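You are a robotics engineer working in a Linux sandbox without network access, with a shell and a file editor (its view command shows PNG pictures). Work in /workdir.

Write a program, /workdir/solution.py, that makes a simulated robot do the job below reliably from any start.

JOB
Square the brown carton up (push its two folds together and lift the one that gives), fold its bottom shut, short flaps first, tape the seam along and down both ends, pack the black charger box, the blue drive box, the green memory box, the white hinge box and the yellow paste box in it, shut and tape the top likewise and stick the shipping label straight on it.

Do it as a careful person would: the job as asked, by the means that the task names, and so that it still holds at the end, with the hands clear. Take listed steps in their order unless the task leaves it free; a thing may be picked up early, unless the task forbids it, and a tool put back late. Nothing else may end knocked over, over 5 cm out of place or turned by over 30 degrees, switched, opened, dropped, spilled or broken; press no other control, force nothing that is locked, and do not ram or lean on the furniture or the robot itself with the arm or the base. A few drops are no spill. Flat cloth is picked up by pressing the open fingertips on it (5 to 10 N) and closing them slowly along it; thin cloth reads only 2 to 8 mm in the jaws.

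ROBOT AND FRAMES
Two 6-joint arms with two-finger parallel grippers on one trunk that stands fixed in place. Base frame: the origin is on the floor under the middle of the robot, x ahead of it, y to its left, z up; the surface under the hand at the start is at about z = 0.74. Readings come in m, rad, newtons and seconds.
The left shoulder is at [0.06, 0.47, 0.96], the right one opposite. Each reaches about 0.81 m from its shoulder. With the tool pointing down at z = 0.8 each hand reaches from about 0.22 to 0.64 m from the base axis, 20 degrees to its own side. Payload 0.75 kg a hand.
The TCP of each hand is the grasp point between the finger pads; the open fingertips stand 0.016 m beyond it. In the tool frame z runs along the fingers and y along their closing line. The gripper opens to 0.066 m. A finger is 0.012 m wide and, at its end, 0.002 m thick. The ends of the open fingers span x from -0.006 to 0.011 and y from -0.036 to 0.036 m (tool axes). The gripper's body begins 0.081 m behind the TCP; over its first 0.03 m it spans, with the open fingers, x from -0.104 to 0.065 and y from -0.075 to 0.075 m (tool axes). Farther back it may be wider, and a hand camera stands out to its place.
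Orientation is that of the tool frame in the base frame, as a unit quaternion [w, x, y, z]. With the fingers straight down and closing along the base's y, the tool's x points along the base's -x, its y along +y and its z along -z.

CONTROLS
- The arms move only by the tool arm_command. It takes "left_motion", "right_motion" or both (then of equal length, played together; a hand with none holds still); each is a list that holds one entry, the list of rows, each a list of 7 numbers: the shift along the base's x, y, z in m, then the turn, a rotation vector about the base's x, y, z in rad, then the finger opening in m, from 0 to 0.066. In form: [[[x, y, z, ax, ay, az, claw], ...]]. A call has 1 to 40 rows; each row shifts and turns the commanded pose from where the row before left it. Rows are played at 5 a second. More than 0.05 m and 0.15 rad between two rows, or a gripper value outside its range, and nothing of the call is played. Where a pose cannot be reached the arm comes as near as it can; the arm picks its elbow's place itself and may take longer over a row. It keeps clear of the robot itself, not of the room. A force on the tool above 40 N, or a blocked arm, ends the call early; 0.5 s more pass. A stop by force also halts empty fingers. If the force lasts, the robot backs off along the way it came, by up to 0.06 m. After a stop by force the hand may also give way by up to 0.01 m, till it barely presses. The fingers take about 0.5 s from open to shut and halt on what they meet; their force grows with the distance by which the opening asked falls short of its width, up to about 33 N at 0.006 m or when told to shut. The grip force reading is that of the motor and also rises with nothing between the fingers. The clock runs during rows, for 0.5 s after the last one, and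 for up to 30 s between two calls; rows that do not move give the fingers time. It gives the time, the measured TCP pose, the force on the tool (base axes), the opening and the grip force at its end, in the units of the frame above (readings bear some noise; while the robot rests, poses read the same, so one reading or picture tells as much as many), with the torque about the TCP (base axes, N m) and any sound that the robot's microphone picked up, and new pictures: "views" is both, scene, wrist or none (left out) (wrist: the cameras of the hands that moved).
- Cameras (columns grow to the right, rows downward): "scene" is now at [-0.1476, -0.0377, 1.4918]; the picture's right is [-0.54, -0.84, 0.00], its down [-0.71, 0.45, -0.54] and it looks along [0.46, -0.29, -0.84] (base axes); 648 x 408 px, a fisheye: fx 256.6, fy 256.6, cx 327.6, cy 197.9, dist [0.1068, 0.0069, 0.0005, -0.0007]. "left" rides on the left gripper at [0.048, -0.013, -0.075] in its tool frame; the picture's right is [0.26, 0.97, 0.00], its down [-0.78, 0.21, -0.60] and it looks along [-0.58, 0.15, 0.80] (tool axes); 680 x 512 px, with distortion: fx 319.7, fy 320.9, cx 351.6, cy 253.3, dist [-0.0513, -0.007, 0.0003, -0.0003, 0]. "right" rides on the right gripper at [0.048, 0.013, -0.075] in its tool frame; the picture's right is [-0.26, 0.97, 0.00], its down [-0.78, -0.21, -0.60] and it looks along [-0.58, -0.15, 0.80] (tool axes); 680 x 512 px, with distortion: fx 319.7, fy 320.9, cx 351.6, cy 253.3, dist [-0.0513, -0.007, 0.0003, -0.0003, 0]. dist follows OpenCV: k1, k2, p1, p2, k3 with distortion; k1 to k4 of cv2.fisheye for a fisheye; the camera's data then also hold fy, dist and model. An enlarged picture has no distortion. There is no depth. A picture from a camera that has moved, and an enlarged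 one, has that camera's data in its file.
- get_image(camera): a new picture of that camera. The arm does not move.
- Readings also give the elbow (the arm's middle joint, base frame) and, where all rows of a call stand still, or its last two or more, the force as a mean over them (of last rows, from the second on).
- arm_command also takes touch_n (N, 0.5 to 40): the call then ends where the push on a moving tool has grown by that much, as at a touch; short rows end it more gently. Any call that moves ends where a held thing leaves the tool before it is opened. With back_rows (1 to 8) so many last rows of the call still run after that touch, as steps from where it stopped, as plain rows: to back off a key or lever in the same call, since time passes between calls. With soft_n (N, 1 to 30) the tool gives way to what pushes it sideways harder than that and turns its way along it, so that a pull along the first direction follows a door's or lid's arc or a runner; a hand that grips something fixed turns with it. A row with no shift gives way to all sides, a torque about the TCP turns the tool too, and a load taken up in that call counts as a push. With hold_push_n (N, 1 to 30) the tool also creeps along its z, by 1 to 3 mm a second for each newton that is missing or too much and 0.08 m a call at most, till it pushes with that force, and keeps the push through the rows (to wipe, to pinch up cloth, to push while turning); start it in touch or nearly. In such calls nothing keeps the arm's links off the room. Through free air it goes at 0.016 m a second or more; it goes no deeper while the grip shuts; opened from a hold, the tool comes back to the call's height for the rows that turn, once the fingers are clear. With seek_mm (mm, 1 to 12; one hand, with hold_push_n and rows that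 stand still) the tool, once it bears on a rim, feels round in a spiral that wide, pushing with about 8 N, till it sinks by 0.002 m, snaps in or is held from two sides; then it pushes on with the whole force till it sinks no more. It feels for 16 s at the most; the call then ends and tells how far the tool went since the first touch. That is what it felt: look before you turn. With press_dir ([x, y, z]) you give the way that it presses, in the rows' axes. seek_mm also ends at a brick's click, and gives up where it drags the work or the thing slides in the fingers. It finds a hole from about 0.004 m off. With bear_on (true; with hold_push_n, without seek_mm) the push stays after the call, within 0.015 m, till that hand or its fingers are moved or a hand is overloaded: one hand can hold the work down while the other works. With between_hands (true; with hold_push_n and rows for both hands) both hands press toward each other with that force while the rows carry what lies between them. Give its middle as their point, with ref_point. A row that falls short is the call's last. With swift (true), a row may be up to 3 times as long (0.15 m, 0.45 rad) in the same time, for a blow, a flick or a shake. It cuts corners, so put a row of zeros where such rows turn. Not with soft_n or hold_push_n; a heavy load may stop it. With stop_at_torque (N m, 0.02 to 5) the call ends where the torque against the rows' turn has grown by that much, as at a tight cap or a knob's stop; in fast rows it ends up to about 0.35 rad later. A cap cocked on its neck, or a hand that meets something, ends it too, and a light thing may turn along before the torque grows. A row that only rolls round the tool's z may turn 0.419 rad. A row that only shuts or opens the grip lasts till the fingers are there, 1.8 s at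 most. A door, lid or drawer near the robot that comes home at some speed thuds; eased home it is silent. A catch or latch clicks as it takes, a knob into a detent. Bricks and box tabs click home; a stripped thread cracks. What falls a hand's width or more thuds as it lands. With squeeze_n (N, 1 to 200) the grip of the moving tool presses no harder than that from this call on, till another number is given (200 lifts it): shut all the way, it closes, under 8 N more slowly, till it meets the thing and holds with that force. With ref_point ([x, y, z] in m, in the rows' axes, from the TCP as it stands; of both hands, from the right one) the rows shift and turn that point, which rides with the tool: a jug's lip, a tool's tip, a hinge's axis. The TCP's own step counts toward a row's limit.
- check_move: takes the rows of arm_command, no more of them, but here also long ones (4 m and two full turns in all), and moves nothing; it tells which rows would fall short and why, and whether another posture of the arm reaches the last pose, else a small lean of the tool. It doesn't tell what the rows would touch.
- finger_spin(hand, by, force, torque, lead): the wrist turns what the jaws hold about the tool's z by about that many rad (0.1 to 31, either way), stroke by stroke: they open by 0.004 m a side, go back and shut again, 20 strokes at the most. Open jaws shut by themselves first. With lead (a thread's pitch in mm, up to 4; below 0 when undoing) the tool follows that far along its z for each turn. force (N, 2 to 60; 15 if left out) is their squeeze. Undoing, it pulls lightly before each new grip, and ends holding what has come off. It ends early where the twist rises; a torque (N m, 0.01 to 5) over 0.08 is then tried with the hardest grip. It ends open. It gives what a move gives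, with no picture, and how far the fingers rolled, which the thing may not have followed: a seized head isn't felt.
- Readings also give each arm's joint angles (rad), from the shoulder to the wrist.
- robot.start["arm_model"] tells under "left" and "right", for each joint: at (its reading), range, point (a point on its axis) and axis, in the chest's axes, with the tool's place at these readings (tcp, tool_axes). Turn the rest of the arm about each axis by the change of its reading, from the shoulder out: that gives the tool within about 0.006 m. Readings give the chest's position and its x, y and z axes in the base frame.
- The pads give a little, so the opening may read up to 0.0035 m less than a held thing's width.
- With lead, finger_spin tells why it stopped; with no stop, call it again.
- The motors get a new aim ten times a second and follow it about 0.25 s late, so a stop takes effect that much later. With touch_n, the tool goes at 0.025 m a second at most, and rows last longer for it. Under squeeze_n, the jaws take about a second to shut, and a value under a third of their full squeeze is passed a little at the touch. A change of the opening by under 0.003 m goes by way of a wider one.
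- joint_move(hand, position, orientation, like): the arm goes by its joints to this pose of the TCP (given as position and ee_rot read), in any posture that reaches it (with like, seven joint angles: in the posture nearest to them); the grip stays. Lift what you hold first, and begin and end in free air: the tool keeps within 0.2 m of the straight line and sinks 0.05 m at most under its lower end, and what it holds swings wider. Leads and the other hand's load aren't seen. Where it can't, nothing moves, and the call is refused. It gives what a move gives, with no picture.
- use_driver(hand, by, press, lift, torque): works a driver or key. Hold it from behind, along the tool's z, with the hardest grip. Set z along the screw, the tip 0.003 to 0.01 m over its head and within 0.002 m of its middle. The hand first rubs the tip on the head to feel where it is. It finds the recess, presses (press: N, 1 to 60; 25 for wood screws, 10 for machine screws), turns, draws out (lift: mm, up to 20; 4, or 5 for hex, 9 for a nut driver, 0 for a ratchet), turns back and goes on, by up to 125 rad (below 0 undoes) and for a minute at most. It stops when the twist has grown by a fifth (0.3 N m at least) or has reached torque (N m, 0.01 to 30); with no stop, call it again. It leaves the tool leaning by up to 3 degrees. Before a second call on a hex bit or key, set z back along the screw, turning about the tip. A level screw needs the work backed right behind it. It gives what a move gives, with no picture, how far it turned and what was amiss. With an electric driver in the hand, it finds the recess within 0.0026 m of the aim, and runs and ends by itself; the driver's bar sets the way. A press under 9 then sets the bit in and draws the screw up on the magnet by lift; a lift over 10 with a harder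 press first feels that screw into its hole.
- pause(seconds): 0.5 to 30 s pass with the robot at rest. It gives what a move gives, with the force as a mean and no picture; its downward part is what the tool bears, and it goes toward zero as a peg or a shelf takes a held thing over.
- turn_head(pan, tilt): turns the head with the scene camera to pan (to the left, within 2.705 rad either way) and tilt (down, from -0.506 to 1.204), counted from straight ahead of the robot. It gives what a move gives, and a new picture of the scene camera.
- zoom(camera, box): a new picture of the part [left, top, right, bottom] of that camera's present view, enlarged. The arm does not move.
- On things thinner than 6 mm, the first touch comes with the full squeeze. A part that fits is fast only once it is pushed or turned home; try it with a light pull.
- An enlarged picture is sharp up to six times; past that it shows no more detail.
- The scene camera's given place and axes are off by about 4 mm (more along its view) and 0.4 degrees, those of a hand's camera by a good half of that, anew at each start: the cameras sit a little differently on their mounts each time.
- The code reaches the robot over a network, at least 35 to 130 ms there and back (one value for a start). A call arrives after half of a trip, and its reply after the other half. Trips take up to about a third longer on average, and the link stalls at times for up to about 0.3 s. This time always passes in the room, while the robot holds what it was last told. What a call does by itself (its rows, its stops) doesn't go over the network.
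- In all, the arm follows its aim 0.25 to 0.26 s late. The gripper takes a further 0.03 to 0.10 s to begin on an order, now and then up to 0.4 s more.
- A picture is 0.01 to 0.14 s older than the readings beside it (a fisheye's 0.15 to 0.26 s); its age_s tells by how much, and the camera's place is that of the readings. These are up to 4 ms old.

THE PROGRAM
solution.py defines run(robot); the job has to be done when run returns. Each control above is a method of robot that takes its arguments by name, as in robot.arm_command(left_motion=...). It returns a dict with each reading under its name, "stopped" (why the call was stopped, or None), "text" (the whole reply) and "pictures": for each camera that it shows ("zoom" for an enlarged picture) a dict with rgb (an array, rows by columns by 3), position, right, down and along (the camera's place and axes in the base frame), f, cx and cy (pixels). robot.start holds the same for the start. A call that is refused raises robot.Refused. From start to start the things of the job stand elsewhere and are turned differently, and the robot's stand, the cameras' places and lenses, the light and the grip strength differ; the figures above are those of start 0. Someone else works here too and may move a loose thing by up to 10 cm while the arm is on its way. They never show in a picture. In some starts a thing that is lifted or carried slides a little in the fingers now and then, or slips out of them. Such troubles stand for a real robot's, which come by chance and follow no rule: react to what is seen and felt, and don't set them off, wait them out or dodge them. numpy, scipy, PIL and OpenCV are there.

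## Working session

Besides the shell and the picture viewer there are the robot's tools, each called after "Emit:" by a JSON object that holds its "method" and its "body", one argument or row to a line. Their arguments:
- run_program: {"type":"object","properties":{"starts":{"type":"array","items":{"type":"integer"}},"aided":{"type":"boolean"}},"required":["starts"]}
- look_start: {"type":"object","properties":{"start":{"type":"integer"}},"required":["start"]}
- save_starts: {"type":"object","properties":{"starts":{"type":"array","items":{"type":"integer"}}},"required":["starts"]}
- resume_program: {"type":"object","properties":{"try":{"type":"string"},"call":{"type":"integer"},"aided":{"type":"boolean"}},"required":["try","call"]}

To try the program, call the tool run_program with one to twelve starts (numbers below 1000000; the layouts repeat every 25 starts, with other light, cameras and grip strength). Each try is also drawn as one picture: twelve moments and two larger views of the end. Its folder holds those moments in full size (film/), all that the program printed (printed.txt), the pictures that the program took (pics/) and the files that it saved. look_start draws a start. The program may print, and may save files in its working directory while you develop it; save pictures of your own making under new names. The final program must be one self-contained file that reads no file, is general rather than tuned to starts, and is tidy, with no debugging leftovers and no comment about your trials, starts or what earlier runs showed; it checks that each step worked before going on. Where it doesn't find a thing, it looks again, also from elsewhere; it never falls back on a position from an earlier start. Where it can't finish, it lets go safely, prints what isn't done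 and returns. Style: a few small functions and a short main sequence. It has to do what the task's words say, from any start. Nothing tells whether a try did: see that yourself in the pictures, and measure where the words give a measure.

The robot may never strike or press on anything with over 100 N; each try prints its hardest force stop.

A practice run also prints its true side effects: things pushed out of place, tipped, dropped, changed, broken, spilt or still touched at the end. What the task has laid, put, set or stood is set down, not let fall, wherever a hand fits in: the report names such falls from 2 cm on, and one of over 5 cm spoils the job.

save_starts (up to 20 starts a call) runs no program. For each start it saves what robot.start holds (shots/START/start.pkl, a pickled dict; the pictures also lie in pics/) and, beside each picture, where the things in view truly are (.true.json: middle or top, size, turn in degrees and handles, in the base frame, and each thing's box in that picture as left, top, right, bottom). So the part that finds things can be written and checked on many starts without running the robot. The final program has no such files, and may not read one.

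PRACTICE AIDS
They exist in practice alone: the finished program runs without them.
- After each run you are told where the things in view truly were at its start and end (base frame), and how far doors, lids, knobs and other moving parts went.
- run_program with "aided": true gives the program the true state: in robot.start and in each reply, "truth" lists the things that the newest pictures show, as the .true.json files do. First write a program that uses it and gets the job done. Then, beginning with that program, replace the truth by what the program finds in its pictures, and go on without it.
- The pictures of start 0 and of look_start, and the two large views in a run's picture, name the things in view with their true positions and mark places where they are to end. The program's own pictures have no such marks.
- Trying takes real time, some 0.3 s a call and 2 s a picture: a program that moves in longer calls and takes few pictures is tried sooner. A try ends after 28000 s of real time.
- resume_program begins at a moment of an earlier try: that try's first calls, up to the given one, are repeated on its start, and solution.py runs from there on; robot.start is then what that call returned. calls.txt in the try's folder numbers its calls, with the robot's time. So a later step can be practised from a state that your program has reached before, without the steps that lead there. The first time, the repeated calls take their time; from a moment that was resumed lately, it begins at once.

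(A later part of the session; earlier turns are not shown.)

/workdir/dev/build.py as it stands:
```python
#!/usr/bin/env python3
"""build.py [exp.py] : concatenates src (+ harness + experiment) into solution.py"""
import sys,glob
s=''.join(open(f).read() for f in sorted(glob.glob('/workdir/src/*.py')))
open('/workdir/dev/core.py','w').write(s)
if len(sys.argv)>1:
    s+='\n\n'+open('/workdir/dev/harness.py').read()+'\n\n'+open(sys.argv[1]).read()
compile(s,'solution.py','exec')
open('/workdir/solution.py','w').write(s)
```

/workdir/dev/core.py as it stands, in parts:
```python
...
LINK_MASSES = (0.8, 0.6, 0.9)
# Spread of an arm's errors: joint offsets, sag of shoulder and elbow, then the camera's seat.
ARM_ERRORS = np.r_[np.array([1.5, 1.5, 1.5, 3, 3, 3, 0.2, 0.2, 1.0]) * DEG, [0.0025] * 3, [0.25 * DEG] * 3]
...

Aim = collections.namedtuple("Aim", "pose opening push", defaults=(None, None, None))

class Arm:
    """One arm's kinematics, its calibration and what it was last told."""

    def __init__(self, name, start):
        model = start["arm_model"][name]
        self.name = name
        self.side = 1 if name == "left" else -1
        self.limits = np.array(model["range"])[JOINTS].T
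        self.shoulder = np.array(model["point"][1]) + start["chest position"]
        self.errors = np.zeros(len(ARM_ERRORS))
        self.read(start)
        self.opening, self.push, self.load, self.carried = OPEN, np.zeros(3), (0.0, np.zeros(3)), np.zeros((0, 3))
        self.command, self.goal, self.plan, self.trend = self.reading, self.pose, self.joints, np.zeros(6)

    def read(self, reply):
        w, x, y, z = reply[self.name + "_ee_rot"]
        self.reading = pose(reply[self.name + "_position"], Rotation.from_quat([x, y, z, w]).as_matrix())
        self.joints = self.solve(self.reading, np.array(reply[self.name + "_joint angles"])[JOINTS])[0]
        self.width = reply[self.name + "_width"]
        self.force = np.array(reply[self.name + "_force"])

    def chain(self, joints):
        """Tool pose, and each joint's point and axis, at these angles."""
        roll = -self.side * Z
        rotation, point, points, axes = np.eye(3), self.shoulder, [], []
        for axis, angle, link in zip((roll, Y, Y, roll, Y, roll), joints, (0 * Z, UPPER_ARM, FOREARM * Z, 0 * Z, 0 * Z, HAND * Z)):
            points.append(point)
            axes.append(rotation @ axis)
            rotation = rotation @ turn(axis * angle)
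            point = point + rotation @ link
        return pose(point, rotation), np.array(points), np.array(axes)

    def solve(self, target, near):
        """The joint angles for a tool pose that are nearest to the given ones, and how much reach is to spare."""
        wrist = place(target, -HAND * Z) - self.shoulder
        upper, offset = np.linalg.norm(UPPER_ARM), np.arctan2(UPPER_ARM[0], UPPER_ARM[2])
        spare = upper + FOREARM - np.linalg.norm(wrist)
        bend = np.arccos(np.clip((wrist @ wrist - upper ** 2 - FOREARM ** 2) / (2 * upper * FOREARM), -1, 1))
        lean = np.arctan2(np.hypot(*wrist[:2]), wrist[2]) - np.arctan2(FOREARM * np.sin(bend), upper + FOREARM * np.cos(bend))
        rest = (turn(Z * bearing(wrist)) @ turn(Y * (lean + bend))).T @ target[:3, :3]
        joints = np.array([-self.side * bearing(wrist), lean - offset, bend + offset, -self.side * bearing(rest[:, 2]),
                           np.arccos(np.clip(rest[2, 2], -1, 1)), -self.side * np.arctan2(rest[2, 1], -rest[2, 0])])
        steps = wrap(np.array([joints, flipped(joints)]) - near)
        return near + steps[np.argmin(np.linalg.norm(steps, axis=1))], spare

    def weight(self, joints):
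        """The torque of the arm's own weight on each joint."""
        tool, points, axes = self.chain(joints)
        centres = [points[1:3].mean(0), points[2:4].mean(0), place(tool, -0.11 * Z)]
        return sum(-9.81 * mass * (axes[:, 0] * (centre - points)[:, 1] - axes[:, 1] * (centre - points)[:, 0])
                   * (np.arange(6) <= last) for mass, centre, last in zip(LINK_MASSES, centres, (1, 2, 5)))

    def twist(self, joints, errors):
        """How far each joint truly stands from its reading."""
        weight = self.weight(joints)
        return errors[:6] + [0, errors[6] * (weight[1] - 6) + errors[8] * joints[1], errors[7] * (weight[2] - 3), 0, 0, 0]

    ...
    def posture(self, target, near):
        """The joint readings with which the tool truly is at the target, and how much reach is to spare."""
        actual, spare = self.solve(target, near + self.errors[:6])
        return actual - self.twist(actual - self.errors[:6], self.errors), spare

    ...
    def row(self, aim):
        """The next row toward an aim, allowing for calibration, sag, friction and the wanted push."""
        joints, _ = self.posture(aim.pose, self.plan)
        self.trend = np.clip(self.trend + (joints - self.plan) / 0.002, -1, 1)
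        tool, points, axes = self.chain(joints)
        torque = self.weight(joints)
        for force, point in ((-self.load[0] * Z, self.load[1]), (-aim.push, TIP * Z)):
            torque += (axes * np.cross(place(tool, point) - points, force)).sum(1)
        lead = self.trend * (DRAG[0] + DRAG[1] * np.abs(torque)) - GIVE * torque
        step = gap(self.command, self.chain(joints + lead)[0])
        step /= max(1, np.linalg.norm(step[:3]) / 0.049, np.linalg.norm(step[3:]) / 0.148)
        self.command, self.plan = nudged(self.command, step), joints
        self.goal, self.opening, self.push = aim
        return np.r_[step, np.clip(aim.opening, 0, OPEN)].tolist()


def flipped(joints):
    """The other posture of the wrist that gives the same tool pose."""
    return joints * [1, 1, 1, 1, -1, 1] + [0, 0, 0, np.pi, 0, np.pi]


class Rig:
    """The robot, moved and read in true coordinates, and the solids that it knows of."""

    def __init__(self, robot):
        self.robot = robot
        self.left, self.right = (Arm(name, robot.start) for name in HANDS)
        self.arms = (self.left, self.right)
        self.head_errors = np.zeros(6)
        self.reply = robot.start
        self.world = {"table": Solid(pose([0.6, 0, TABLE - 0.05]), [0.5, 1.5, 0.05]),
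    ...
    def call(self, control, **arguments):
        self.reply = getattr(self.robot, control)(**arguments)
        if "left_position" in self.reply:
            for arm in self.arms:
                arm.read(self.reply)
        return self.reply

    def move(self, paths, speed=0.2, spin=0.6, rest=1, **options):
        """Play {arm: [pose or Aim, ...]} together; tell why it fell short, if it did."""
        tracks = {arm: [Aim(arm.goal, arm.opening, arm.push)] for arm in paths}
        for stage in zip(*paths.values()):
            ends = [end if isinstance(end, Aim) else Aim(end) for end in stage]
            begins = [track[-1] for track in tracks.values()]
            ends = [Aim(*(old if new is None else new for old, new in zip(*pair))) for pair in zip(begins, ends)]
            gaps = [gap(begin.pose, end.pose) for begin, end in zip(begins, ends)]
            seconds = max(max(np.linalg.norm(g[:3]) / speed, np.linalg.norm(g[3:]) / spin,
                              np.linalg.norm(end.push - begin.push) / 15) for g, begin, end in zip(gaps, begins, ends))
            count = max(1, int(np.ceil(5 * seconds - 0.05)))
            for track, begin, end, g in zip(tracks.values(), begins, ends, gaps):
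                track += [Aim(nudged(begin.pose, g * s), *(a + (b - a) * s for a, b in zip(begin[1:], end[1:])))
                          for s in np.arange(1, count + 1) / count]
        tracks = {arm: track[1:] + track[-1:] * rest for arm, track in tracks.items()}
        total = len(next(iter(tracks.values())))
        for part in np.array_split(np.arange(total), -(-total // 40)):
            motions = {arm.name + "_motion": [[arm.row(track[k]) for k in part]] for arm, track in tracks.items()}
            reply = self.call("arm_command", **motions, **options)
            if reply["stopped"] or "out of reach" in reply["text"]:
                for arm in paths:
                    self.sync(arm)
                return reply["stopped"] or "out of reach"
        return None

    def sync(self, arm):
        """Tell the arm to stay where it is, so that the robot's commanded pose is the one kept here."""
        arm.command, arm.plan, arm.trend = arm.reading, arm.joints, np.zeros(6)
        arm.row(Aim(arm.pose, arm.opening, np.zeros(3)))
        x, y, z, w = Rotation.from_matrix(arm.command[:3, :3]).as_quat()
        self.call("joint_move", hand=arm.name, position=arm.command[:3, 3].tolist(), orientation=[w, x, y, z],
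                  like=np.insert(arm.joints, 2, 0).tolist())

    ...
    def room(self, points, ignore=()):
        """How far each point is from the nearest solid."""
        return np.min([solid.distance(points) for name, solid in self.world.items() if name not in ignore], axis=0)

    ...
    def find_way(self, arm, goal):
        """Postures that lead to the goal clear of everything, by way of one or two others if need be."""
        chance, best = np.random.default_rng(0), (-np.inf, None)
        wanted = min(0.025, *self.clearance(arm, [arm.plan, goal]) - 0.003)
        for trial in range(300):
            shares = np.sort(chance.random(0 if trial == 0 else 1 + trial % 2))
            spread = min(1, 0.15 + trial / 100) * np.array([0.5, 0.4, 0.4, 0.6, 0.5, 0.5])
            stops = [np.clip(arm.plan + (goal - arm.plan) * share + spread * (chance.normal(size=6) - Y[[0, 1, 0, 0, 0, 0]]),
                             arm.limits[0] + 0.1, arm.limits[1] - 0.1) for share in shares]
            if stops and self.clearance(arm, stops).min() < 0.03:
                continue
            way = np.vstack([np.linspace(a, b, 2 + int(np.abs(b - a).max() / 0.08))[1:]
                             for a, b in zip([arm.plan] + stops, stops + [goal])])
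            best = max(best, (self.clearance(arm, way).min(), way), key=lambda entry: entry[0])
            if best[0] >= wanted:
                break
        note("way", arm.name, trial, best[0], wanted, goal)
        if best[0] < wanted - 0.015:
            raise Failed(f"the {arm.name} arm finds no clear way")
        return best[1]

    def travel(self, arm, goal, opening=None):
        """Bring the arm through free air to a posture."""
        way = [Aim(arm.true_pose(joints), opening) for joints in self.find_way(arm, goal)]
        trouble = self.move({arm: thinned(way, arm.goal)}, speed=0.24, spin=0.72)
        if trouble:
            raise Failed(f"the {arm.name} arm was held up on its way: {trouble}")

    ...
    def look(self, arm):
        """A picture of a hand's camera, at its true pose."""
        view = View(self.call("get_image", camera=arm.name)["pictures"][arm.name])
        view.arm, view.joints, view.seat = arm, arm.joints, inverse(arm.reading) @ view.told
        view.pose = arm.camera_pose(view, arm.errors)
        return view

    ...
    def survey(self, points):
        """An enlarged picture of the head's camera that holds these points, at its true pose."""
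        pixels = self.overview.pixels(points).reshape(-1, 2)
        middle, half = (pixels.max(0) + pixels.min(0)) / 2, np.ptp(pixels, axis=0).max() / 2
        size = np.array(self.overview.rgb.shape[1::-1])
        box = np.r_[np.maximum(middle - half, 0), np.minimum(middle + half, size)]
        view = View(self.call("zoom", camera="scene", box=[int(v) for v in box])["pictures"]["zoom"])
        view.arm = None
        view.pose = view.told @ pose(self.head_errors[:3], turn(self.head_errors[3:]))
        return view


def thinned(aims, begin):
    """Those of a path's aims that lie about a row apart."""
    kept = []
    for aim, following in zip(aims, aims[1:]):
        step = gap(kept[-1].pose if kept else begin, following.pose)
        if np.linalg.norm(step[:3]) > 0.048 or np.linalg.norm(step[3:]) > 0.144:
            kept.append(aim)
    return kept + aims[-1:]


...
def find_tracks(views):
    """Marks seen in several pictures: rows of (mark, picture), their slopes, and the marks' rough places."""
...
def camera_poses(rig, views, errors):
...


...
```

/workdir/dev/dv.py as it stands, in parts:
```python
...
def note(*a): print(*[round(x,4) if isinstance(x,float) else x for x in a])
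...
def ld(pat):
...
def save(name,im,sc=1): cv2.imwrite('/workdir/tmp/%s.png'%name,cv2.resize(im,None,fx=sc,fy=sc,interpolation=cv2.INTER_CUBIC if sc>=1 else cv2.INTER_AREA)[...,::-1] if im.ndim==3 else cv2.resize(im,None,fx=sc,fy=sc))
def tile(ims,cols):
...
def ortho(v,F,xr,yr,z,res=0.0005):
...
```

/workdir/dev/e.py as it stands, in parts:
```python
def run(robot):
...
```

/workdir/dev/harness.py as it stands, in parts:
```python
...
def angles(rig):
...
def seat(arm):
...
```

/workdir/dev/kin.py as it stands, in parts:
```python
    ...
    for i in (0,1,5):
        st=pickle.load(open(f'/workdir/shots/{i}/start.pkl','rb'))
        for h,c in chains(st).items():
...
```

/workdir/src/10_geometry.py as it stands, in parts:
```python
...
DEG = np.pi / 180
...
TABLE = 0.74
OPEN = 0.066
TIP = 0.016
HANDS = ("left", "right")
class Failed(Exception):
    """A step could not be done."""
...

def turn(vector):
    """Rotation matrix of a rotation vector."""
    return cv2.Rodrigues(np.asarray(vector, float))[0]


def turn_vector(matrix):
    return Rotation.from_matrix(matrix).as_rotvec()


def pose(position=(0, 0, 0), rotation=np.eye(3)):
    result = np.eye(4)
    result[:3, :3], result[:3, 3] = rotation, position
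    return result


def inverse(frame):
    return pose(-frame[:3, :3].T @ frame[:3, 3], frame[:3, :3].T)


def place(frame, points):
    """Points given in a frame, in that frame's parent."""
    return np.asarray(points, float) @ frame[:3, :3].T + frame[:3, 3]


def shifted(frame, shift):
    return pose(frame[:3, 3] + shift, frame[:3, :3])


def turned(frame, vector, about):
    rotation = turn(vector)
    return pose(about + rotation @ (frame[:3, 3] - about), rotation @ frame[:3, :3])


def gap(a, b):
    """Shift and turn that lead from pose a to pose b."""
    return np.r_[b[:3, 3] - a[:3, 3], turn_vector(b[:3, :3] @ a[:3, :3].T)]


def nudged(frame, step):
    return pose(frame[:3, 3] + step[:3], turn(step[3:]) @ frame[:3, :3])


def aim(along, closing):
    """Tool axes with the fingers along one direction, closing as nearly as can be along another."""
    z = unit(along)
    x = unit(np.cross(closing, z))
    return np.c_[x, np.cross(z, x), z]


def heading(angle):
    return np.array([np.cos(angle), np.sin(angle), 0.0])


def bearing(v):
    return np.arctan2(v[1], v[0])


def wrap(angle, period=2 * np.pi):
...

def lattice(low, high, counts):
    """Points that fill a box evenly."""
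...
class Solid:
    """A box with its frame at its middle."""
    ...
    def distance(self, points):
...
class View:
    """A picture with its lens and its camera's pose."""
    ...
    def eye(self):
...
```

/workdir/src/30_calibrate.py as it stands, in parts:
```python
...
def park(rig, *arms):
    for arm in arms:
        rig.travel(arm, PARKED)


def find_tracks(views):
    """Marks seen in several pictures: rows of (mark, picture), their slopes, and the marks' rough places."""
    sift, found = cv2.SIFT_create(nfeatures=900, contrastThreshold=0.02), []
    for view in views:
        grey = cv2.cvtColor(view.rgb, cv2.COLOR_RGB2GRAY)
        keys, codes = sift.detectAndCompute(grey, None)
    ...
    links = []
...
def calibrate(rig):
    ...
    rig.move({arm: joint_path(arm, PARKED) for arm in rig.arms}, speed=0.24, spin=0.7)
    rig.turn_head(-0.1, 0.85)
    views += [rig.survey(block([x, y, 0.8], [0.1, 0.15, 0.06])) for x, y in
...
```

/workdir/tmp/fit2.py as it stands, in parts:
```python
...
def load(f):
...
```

View /workdir/tmp/a.png

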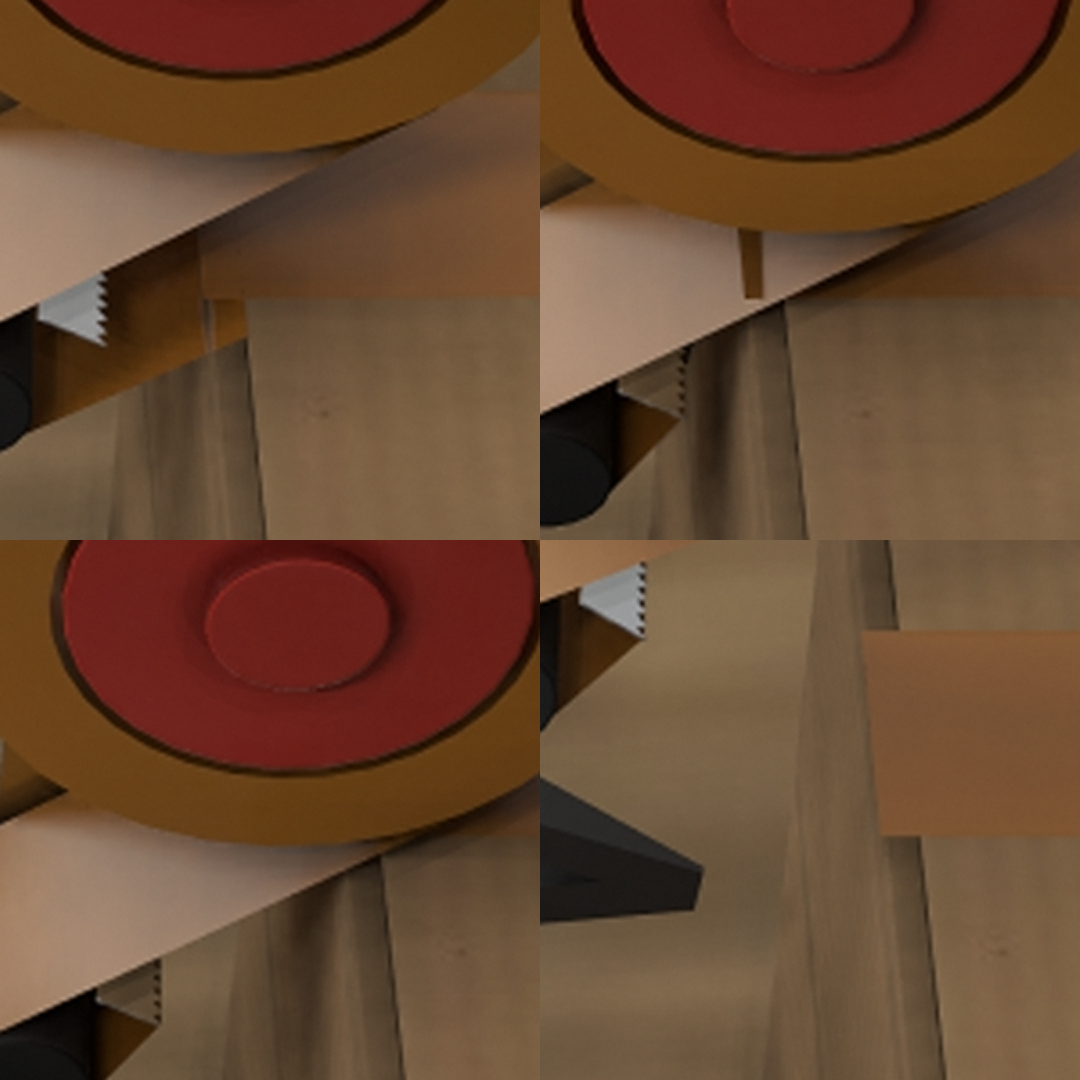

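```bash
cd /workdir; cp -r src tmp/src_old; python3 - <<'E'
s=open('src/10_geometry.py').read()
a=s.index('def turn(vector):'); b=s.index('def aim(along, closing):')
s=s[:a]+'''def turn(vector):
    """Rotation matrices of rotation vectors."""
    vector = np.array(vector, float)
    return Rotation.from_rotvec(vector.reshape(-1, 3)).as_matrix().reshape(vector.shape + (3,))


def turn_vector(matrix):
    return Rotation.from_matrix(np.array(matrix).reshape(-1, 3, 3)).as_rotvec().reshape(matrix.shape[:-1])


def pose(position=(0, 0, 0), rotation=np.eye(3)):
    result = np.zeros(np.broadcast_shapes(np.shape(position)[:-1], rotation.shape[:-2]) + (4, 4))
    result[..., :3, :3], result[..., :3, 3], result[..., 3, 3] = rotation, position, 1
    return result


def level(x, y, z, angle):
    """An upright frame, turned by an angle."""
    return pose([x, y, z], turn(angle * Z))


def inverse(frame):
    return pose(-frame[:3, :3].T @ frame[:3, 3], frame[:3, :3].T)


def place(frame, points):
    """Points given in a frame, or in each of many, in that frame's parent."""
    moved = np.asarray(points, float) @ frame[..., :3, :3].swapaxes(-1, -2)
    return moved + (frame[..., None, :3, 3] if np.ndim(points) > 1 else frame[..., :3, 3])


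def shifted(frame, shift):
    return pose(frame[:3, 3] + shift, frame[:3, :3])


def turned(frame, vector, about):
    rotation = turn(vector)
    return pose(about + rotation @ (frame[:3, 3] - about), rotation @ frame[:3, :3])


def gap(a, b):
    """Shift and turn that lead from pose a to pose b."""
    return np.concatenate([b[..., :3, 3] - a[..., :3, 3], turn_vector(b[..., :3, :3] @ a[..., :3, :3].swapaxes(-1, -2))], -1)


def nudged(frame, step):
    return pose(frame[..., :3, 3] + step[..., :3], turn(step[..., 3:]) @ frame[..., :3, :3])


'''+s[b:]
s=s.replace('''def heading(angle):''','''def fingertips(point, axes, aside=0.0):
    """The tool pose with the fingers' end at a point, or that place on its end which lies so far along the closing line."""
    return pose(point - axes @ [0, aside, TIP], axes)


def heading(angle):''')
s=s.replace("    return np.arctan2(v[1], v[0])","    return np.arctan2(v[..., 1], v[..., 0])")
open('src/10_geometry.py','w').write(s)
E
cat > src/20_robot.py <<'E'


# ---------------------------------------------------------------- arms and cameras

JOINTS = [0, 1, 3, 4, 5, 6]
UPPER_ARM, FOREARM, HAND = np.array([0.0595, 0, 0.3]), 0.3, 0.2
LINK_MASSES = (0.8, 0.6, 0.9)
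# Spread of an arm's errors: joint offsets, sag of shoulder and elbow, then the camera's seat.
ARM_ERRORS = np.r_[np.array([1.5, 1.5, 1.5, 3, 3, 3, 0.2, 0.2, 1.0]) * DEG, [0.0025] * 3, [0.25 * DEG] * 3]
HEAD_ERRORS = np.r_[0.003, 0.003, 0.005, [0.35 * DEG] * 3]
# How far a joint gives per N m, and how far friction holds it back, idle and per N m.
GIVE = np.array([14.5, 3.0, 2.7, 11.0, 8.0, 25.0]) / 1000
DRAG = np.array([[4.2, 2.0, 5.8, 1.8, 1.2, 4.5], [0.0, 1.5, 0.6, 0.0, 0.0, 0.0]]) / 1000
# Points on the gripper's rail, its two cameras, its motor and one finger, in the tool frame.
GRIPPER = np.vstack([lattice([-0.03, -0.075, -0.11], [0.03, 0.075, -0.081], (3, 7, 2)),
                     lattice([0.03, -0.03, -0.10], [0.065, 0.03, -0.062], (2, 3, 2)),
                     lattice([-0.104, -0.025, -0.135], [-0.05, 0.025, -0.081], (3, 3, 3)),
                     lattice([-0.03, -0.035, -0.19], [0.03, 0.035, -0.135], (2, 3, 3))])
FINGER = np.vstack([lattice([-w, 0, z], [w, t, z], (2, 2, 1)) for w, t, z in
                    ((0.006, 0.002, TIP), (0.011, 0.006, 0), (0.018, 0.011, -0.02), (0.025, 0.018, -0.05))])

Aim = collections.namedtuple("Aim", "pose opening push", defaults=(None, None, None))
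Plan = collections.namedtuple("Plan", "score arm choice run postures opening")


class Arm:
    """One arm's kinematics, its calibration and what it was last told."""

    def __init__(self, name, start):
        model = start["arm_model"][name]
        self.name = name
        self.side = 1 if name == "left" else -1
        self.limits = np.array(model["range"])[JOINTS].T
        self.shoulder = np.array(model["point"][1]) + start["chest position"]
        self.errors = np.zeros(len(ARM_ERRORS))
        self.read(start)
        self.carry()
        self.opening, self.push = OPEN, np.zeros(3)
        self.command, self.goal, self.plan, self.trend = self.reading, self.pose, self.joints, np.zeros(6)

    def read(self, reply):
        w, x, y, z = reply[self.name + "_ee_rot"]
        self.reading = pose(reply[self.name + "_position"], Rotation.from_quat([x, y, z, w]).as_matrix())
        self.joints = self.solve(self.reading, np.array(reply[self.name + "_joint angles"])[JOINTS])[0]
        self.width = reply[self.name + "_width"]
        self.force = np.array(reply[self.name + "_force"])

    def carry(self, points=np.zeros((0, 3)), weight=0.0, middle=0 * Z, contact=TIP * Z):
        """Note what the hand holds: its outline, its weight and where it bears on the work, in the tool frame."""
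        self.carried, self.load, self.contact = points, (weight, middle), contact

    def chain(self, joints):
        """Tool pose, and each joint's point and axis, at these angles."""
        roll = -self.side * Z
        own_axes = np.array([roll, Y, Y, roll, Y, roll])
        turns = turn(own_axes * joints[..., None])
        rotation, point, points, axes = np.eye(3), self.shoulder + 0 * joints[..., :3], [], []
        for k, link in enumerate((0 * Z, UPPER_ARM, FOREARM * Z, 0 * Z, 0 * Z, HAND * Z)):
            rotation = rotation @ turns[..., k, :, :]
            points.append(point)
            axes.append(rotation @ own_axes[k])
            point = point + rotation @ link
        return pose(point, rotation), np.stack(points, -2), np.stack(axes, -2)

    def solve(self, target, near):
        """The joint angles for a tool pose that are nearest to the given ones, and how much reach is to spare."""
        wrist = place(target, -HAND * Z) - self.shoulder
        reach, swing = np.linalg.norm(wrist, axis=-1), bearing(wrist)
        upper, offset = np.linalg.norm(UPPER_ARM), np.arctan2(UPPER_ARM[0], UPPER_ARM[2])
        bend = np.arccos(np.clip((reach ** 2 - upper ** 2 - FOREARM ** 2) / (2 * upper * FOREARM), -1, 1))
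        lean = np.arccos(wrist[..., 2] / reach) - np.arctan2(FOREARM * np.sin(bend), upper + FOREARM * np.cos(bend))
        rest = turn(-Y * (lean + bend)[..., None]) @ turn(-Z * swing[..., None]) @ target[..., :3, :3]
        joints = np.stack([-self.side * swing, lean - offset, bend + offset, -self.side * bearing(rest[..., 2]),
                           np.arccos(np.clip(rest[..., 2, 2], -1, 1)),
                           -self.side * np.arctan2(rest[..., 2, 1], -rest[..., 2, 0])], -1)
        one, other = wrap(joints - near), wrap(flipped(joints) - near)
        return near + np.where((one ** 2 - other ** 2).sum(-1, keepdims=True) < 0, one, other), upper + FOREARM - reach

    def weight(self, joints):
        """The torque of the arm's own weight on each joint."""
        tool, points, axes = self.chain(joints)
        centres = [points[..., 1:3, :].mean(-2), points[..., 2:4, :].mean(-2), place(tool, -0.11 * Z)]
        return sum(-9.81 * mass * np.cross(axes, centre[..., None, :] - points)[..., 2] * (np.arange(6) <= last)
                   for mass, centre, last in zip(LINK_MASSES, centres, (1, 2, 5)))

    def twist(self, joints, errors):
        """How far each joint truly stands from its reading."""
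        sag = (self.weight(joints) - [0, 6, 3, 0, 0, 0]) * [0, errors[6], errors[7], 0, 0, 0]
        return errors[:6] + sag + joints * [0, errors[8], 0, 0, 0, 0]

    def true_pose(self, joints, errors=None):
        return self.chain(joints + self.twist(joints, self.errors if errors is None else errors))[0]

    @property
    def pose(self):
        return self.true_pose(self.joints)

    def camera_pose(self, view, errors):
        return self.true_pose(view.joints, errors) @ view.seat @ pose(errors[9:12], turn(errors[12:]))

    def posture(self, target, near):
        """The joint readings with which the tool truly is at the target, and how much reach is to spare."""
        actual, spare = self.solve(target, near + self.errors[:6])
        return actual - self.twist(actual - self.errors[:6], self.errors), spare

    def follow(self, runs, onward):
        """The postures along runs of poses, for each way to begin them, and each one's least margin in rad."""
        first = wrap(self.posture(runs[:, 0], self.plan)[0])
        postures, margin = [first[None] if onward else np.array([first, wrap(flipped(first))])], np.inf
        for targets in runs.swapaxes(0, 1):
            joints, spare = self.posture(targets, postures[-1])
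            inside = np.minimum(joints - self.limits[0], self.limits[1] - joints).min(-1)
            margin = np.minimum(margin, np.minimum(np.minimum(inside, 15 * spare - 0.05), 0.8 - np.abs(joints - postures[-1]).max(-1)))
            postures.append(joints)
        return np.stack(postures[1:], -2), margin

    def outline(self, joints, opening):
        """Points along the links, on the gripper's body, and on the fingers and their load."""
        tool, points, _ = self.chain(joints + self.errors[:6])
        links = np.concatenate([np.linspace(points[..., 1, :], points[..., 2, :], 6, axis=-2)[..., 2:, :],
                                np.linspace(points[..., 2, :], points[..., 3, :], 9, axis=-2)[..., 1:, :]], -2)
        finger = FINGER + opening / 2 * Y
        ends = place(tool, np.vstack([finger, finger * [1, -1, 1], self.carried]))
        return links.reshape(-1, 3), place(tool, GRIPPER).reshape(-1, 3), ends.reshape(-1, 3)

    def row(self, aim):
        """The next row toward an aim, allowing for calibration, sag, friction and the wanted push."""
        joints, _ = self.posture(aim.pose, self.plan)
        self.trend = np.clip(self.trend + (joints - self.plan) / 0.002, -1, 1)
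        tool, points, axes = self.chain(joints)
        torque = self.weight(joints)
        for force, point in ((-self.load[0] * Z, self.load[1]), (-aim.push, self.contact)):
            torque += (axes * np.cross(place(tool, point) - points, force)).sum(1)
        lead = self.trend * (DRAG[0] + DRAG[1] * np.abs(torque)) - GIVE * torque
        step = gap(self.command, self.chain(joints + lead)[0])
        step /= max(1, np.linalg.norm(step[:3]) / 0.049, np.linalg.norm(step[3:]) / 0.148)
        self.command, self.plan = nudged(self.command, step), joints
        self.goal, self.opening, self.push = aim
        return np.r_[step, np.clip(aim.opening, 0, OPEN)].tolist()


def flipped(joints):
    """The other posture of the wrist that gives the same tool pose."""
    return joints * [1, 1, 1, 1, -1, 1] + [0, 0, 0, np.pi, 0, np.pi]


def as_aim(target):
    return target if isinstance(target, Aim) else Aim(target)


def densified(runs):
    """Runs of poses with so many put between that no step is long."""
    steps = gap(runs[:, :-1], runs[:, 1:])
    lengths = np.maximum(np.linalg.norm(steps[..., :3], axis=-1) / 0.04, np.linalg.norm(steps[..., 3:], axis=-1) / 0.2)
    between = [nudged(runs[:, k], steps[:, k] * share) for k, length in enumerate(lengths.max(0))
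               for share in np.linspace(0, 1, int(length) + 2)[1:]]
    return np.stack([runs[:, 0]] + between, 1)


def thinned(aims, begin):
    """Those of a path's aims that lie about a row apart."""
    kept = []
    for aim, following in zip(aims, aims[1:]):
        step = gap(kept[-1].pose if kept else begin, following.pose)
        if np.linalg.norm(step[:3]) > 0.048 or np.linalg.norm(step[3:]) > 0.144:
            kept.append(aim)
    return kept + aims[-1:]


class Rig:
    """The robot, moved and read in true coordinates, and the solids that it knows of."""

    def __init__(self, robot):
        self.robot = robot
        self.left, self.right = (Arm(name, robot.start) for name in HANDS)
        self.arms = (self.left, self.right)
        self.head_errors = np.zeros(6)
        self.heard = ""
        self.world = {"table": Solid(pose([0.6, 0, TABLE - 0.05]), [0.5, 1.5, 0.05]),
                      "trunk": Solid(pose([-0.1, 0, 0.6]), [0.275, 0.65, 0.24]),
                      "mast": Solid(pose([-0.25, 0, 1.2]), [0.12, 0.12, 0.5])}

    def other(self, arm):
        return self.right if arm is self.left else self.left

    def call(self, control, **arguments):
        reply = getattr(self.robot, control)(**arguments)
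        self.heard += "".join(line for line in reply["text"].splitlines() if line.startswith("heard"))
        if "left_position" in reply:
            for arm in self.arms:
                arm.read(reply)
        return reply

    def move(self, paths, speed=0.2, spin=0.6, rest=1, **options):
        """Play {arm: [pose or Aim, ...]} together."""
        tracks = {arm: [Aim(arm.goal, arm.opening, arm.push)] for arm in paths}
        for stage in zip(*paths.values()):
            begins = [track[-1] for track in tracks.values()]
            ends = [Aim(*(old if new is None else new for old, new in zip(begin, as_aim(end)))) for begin, end in zip(begins, stage)]
            gaps = [gap(begin.pose, end.pose) for begin, end in zip(begins, ends)]
            seconds = max(max(np.linalg.norm(g[:3]) / speed, np.linalg.norm(g[3:]) / spin,
                              np.linalg.norm(end.push - begin.push) / 15) for g, begin, end in zip(gaps, begins, ends))
            count = max(1, int(np.ceil(5 * seconds - 0.05)))
            for track, begin, end, g in zip(tracks.values(), begins, ends, gaps):
                track += [Aim(nudged(begin.pose, g * s), *(a + (b - a) * s for a, b in zip(begin[1:], end[1:])))
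                          for s in np.arange(1, count + 1) / count]
        tracks = {arm: track[1:] + track[-1:] * rest for arm, track in tracks.items()}
        total = len(next(iter(tracks.values())))
        for part in np.array_split(np.arange(total), -(-total // 40)):
            motions = {arm.name + "_motion": [[arm.row(track[k]) for k in part]] for arm, track in tracks.items()}
            reply = self.call("arm_command", **motions, **options)
            if reply["stopped"] or "out of reach" in reply["text"]:
                for arm in paths:
                    self.sync(arm)
                raise Failed(f"a move was cut short ({reply['stopped'] or 'out of reach'})")

    def sync(self, arm):
        """Tell the arm to stay where it is, so that the robot's commanded pose is the one kept here."""
        arm.command, arm.plan, arm.trend = arm.reading, arm.joints, np.zeros(6)
        arm.row(Aim(arm.pose, arm.opening, np.zeros(3)))
        x, y, z, w = Rotation.from_matrix(arm.command[:3, :3]).as_quat()
        self.call("joint_move", hand=arm.name, position=arm.command[:3, 3].tolist(), orientation=[w, x, y, z],
                  like=np.insert(arm.joints, 2, 0).tolist())

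    def grip(self, arm, opening, **options):
        self.move({arm: [Aim(opening=opening)]}, rest=3, **options)

    def room(self, points, ignore=()):
        """How far each point is from the nearest solid."""
        return np.min([solid.distance(points) for name, solid in self.world.items() if name not in ignore], axis=0)

    def clearance(self, arm, postures, opening, touch=(), beside=None):
        """How far the arm keeps from the other arm and from all solids, but for those that its fingers may touch."""
        other = self.other(arm)
        links, body, ends = arm.outline(postures, opening)
        theirs = other.outline(*((beside.postures, beside.opening) if beside else (other.plan, other.opening)))
        gaps = [self.room(links).min() - 0.04, self.room(body).min(), self.room(ends, touch).min()]
        for points, radius in ((theirs[0], 0.045), (np.vstack(theirs[1:]), 0.008)):
            tree = spatial.cKDTree(points)
            gaps += [tree.query(mine, distance_upper_bound=0.14)[0].min() - radius - own
                     for mine, own in ((links, 0.04), (np.vstack([body, ends]), 0))]
        return min(gaps)

    def plan(self, arm, make, opening, touch=(), beside=None, onward=False, **choices):
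        """Of the runs that make gives for all choices, each listed best first, the one with the most to spare."""
        ranks = list(itertools.product(*(range(len(values)) for values in choices.values())))
        picks = [{name: values[k] for (name, values), k in zip(choices.items(), rank)} for rank in ranks]
        runs = [[as_aim(target) for target in make(**pick)] for pick in picks]
        poses = np.array([[arm.goal] * onward + [aim.pose for aim in run if aim.pose is not None] for run in runs])
        postures, margins = arm.follow(densified(poses), onward)
        cost = 0.05 * np.array([sum(rank) for rank in ranks]) + 0.04 * np.abs(postures[:, :, 0] - arm.plan).max(-1)
        merit = lambda spare, cost: np.where(spare < 0, spare - cost / 100, np.minimum(spare, 1) / (1 + cost))
        hopes, best = merit(margins / 0.25, cost), Plan(-np.inf, *[None] * 5)
        for wrist, k in zip(*np.unravel_index(np.argsort(-hopes, axis=None), hopes.shape)):
            if hopes[wrist, k] <= best.score or hopes[wrist, k] < 0 and best.arm:
                break
            spare = min(margins[wrist, k] / 0.25, self.clearance(arm, postures[wrist, k], opening, touch, beside) / 0.025)
            if merit(spare, cost[wrist, k]) > best.score:
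                best = Plan(float(merit(spare, cost[wrist, k])), arm, picks[k], runs[k], postures[wrist, k], opening)
        note("plan", make.__qualname__, arm.name, best.score, best.choice)
        return best

    def find_way(self, arm, goal, opening):
        """Postures that lead to the goal clear of everything, by way of one or two others if need be."""
        chance, best = np.random.default_rng(0), (-np.inf, None)
        clear = lambda postures: self.clearance(arm, np.array(postures), max(opening, arm.opening))
        wanted = min(0.025, clear([arm.plan, goal]) - 0.003)
        for trial in range(400):
            shares = np.sort(chance.random(0 if trial == 0 else 1 + trial % 2))
            spread = min(1, 0.15 + trial / 100) * np.array([0.5, 0.4, 0.4, 0.6, 0.5, 0.5])
            stops = [np.clip(arm.plan + (goal - arm.plan) * share + spread * (chance.normal(size=6) - [0, 1, 0, 0, 0, 0]),
                             arm.limits[0] + 0.1, arm.limits[1] - 0.1) for share in shares]
            if stops and clear(stops) < 0.03:
                continue
            way = np.vstack([np.linspace(a, b, 2 + int(np.abs(b - a).max() / 0.08))[1:]
                             for a, b in zip([arm.plan] + stops, stops + [goal])])
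            best = max(best, (clear(way), way), key=lambda entry: entry[0])
            if best[0] >= wanted:
                break
        note("way", arm.name, trial, best[0], wanted)
        if best[0] < wanted - 0.015:
            raise Failed(f"the {arm.name} arm finds no clear way")
        return best[1]

    def travel(self, arm, goal, opening):
        """Bring the arm through free air to a posture."""
        way = [Aim(target, opening) for target in arm.true_pose(self.find_way(arm, goal, opening))]
        self.move({arm: thinned(way, arm.goal)}, speed=0.24, spin=0.72)

    def enter(self, *plans):
        """Bring the arms to where their plans begin."""
        for plan in plans:
            if plan.score < 0:
                raise Failed(f"the {plan.arm.name} arm cannot get at its work")
        for plan in plans:
            self.travel(plan.arm, plan.postures[0], plan.opening if not len(plan.arm.carried) else plan.arm.opening)

    def play(self, plans, part, **options):
        """Play a slice of the plans' runs together."""
        self.move({plan.arm: plan.run[part] for plan in plans}, **options)

    def look(self, arm):
        """A picture of a hand's camera, at its true pose."""
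        view = View(self.call("get_image", camera=arm.name)["pictures"][arm.name])
        view.arm, view.joints, view.seat = arm, arm.joints, inverse(arm.reading) @ view.told
        view.pose = arm.camera_pose(view, arm.errors)
        return view

    def turn_head(self, pan, tilt):
        self.overview = View(self.call("turn_head", pan=pan, tilt=tilt)["pictures"]["scene"])
        return self.overview

    def survey(self, points):
        """An enlarged picture of the head's camera that holds these points, at its true pose."""
        pixels = self.overview.pixels(points).reshape(-1, 2)
        middle, half = (pixels.max(0) + pixels.min(0)) / 2, np.ptp(pixels, axis=0).max() / 2
        size = np.array(self.overview.rgb.shape[1::-1])
        box = np.r_[np.maximum(middle - half, 0), np.minimum(middle + half, size)]
        view = View(self.call("zoom", camera="scene", box=[int(v) for v in box])["pictures"]["zoom"])
        view.arm = None
        view.pose = view.told @ pose(self.head_errors[:3], turn(self.head_errors[3:]))
        return view
E
sed -i 's/rig.travel(arm, PARKED)/rig.travel(arm, PARKED, OPEN)/' src/30_calibrate.py
python3 dev/build.py; python3 - <<'E'
import sys,time; sys.path.insert(0,'/workdir/dev')
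from dv import *
rig=ld('030_start19/ck_35.pkl'); L,R=rig.arms
for a in rig.arms:
    a.carry(); print(gap(a.goal,a.true_pose(a.plan)), a.posture(a.goal,a.plan)[0]-a.plan)
t=time.time()
for i in range(100): L.row(Aim(L.goal,0.03,np.zeros(3)))
print((time.time()-t)*10,'ms/row')
t=time.time(); p=rig.plan(R,lambda tilt,yaw:[pose([0.4,-0.2,z],turn(Z*yaw*DEG)@aim([np.sin(tilt*DEG),0,-np.cos(tilt*DEG)],Y)) for z in (1,0.8)],0.03,tilt=(0,10,20,30),yaw=range(0,360,30)); print(time.time()-t)
t=time.time(); rig.find_way(R,p.postures[0],0.03); print(time.time()-t)
print(np.__version__); import scipy; print(scipy.__version__)
E
grep -h heard runs/042_start19/log.txt | head -2; python3 -c "
import pickle; d=pickle.load(open('/workdir/shots/0/start.pkl','rb')); print(d.keys()); print(d['text'][:300])"
```

```text
[ 0.  0. -0. -0.  0. -0.] [-0.  0.  0.  0.  0. -0.]
[-0.  0.  0. -0. -0. -0.] [0. 0. 0. 0. 0. 0.]
1.7127251625061035 ms/row
plan <lambda> right 0.9682 {'tilt': 0, 'yaw': 0}
0.030030012130737305
way right 0 0.1895 0.025
0.004828691482543945
2.3.5
1.16.1
[151] t359  R p[ 0.433 -0.151  1.121] e[-3  5  3] r1.5 F[-3 -4 -2] w21.7 [ 0.9  0.   1.5 -0.5  1.   1.4]  heard: rip, rip, rip
[155] t368  R p[ 0.43  -0.183  1.147] e[-3  5  3] r1.0 F[-2 -4 -2] w21.7   heard: rip, rip
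dict_keys(['stopped', 'text', 't', 'left_position', 'left_ee_rot', 'left_force', 'left_wrist_torque', 'left_width', 'left_finger_force', 'left_joint angles', 'left_elbow', 'right_position', 'right_ee_rot', 'right_force', 'right_wrist_torque', 'right_width', 'right_finger_force', 'right_joint angles', 'right_elbow', 'chest position', 'chest axes', 'head pan, tilt', 'pictures', 'arm_model'])
t: 0.0
left_position: [0.3515, 0.0152, 0.9513]
left_ee_rot: [-0.007, 0.003, 1.0, 0.01]
left_force: [-0.2, -0.2, 0.6]
left_wrist_torque: [0.02, -0.04, 0.01]
left_width: 0.0659
left_finger_force: 0.0
left_joint angles: [1.0, 0.733, 0.0, 0.812, 0.002, 1.621, 0.993]
left_elbow: [0.1914, 0.2634, 1.1418]
```

```bash
cd /workdir; python3 - <<'E'
import sys,time; sys.path.insert(0,'/workdir/dev')
from dv import *
ims=[]
for r in ('030_start19','030_start1'):
    rig=ld(r+'/ck_35.pkl'); views=ld(r+'/*calibration.pkl')
    for v in views:
        if v.arm: v.arm=rig.left if v.arm.side>0 else rig.right
    E=np.r_[rig.left.errors,rig.right.errors,rig.head_errors]
    for v,p in zip(views,camera_poses(rig,views,E)): v.pose=p
    rows,sl,marks=find_tracks(views)
    im=np.full((700,1100,3),255,np.uint8)
    for m in marks:
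        c=tuple(int(x) for x in cv2.applyColorMap(np.uint8([[np.clip((m[2]-.72)/.25*255,0,255)]]),cv2.COLORMAP_JET)[0,0][::-1])
        cv2.circle(im,(int(500-m[1]*600),int(650-m[0]*600)),2,c,-1)
        cv2.circle(im,(int(700+m[0]*400),int(650-(m[2]-.6)*400)),1,(0,0,0),-1)
    o=ortho(rig.overview,pose([0,0,0],turn(-Z*np.pi/2)),(-500/600,500/600),(-50/600,650/600),TABLE,1/600)
    ims+=[im,o]
save('a',tile(ims,2),0.8)
E
```

```text
(no output)
```

View /workdir/tmp/a.png

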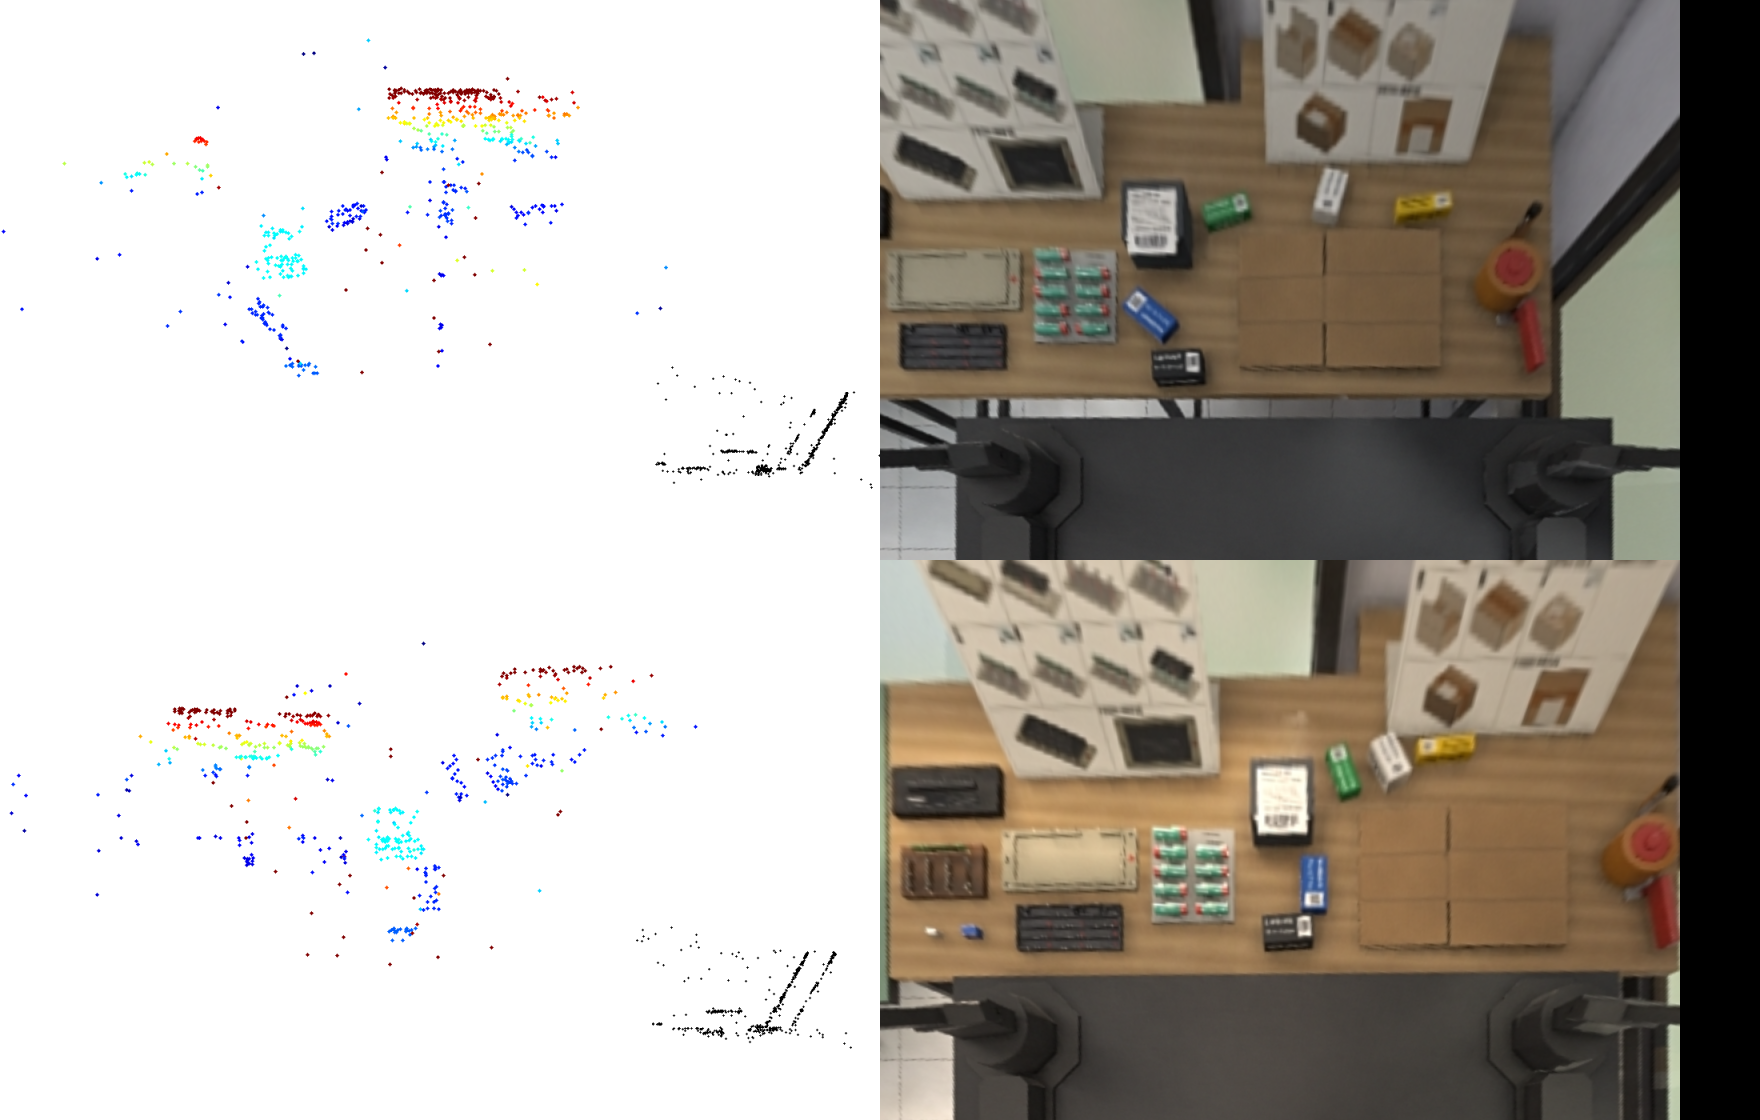

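```bash
cd /workdir; python3 - <<'E'
import sys,time; sys.path.insert(0,'/workdir/dev')
from dv import *
ims=[]
for i in (0,4,5,8,10,14,16,22,24):
    st=pickle.load(open(f'shots/{i}/start.pkl','rb')); v=View(st['pictures']['scene'])
    o=ortho(v,pose([0,0,0],turn(-Z*np.pi/2)),(-0.5,0.85),(0.1,0.9),TABLE,1/430)
    cv2.putText(o,str(i),(5,20),0,0.7,(255,0,0),2); ims.append(o)
save('a',tile(ims,3))
E
```

```text
(no output)
```

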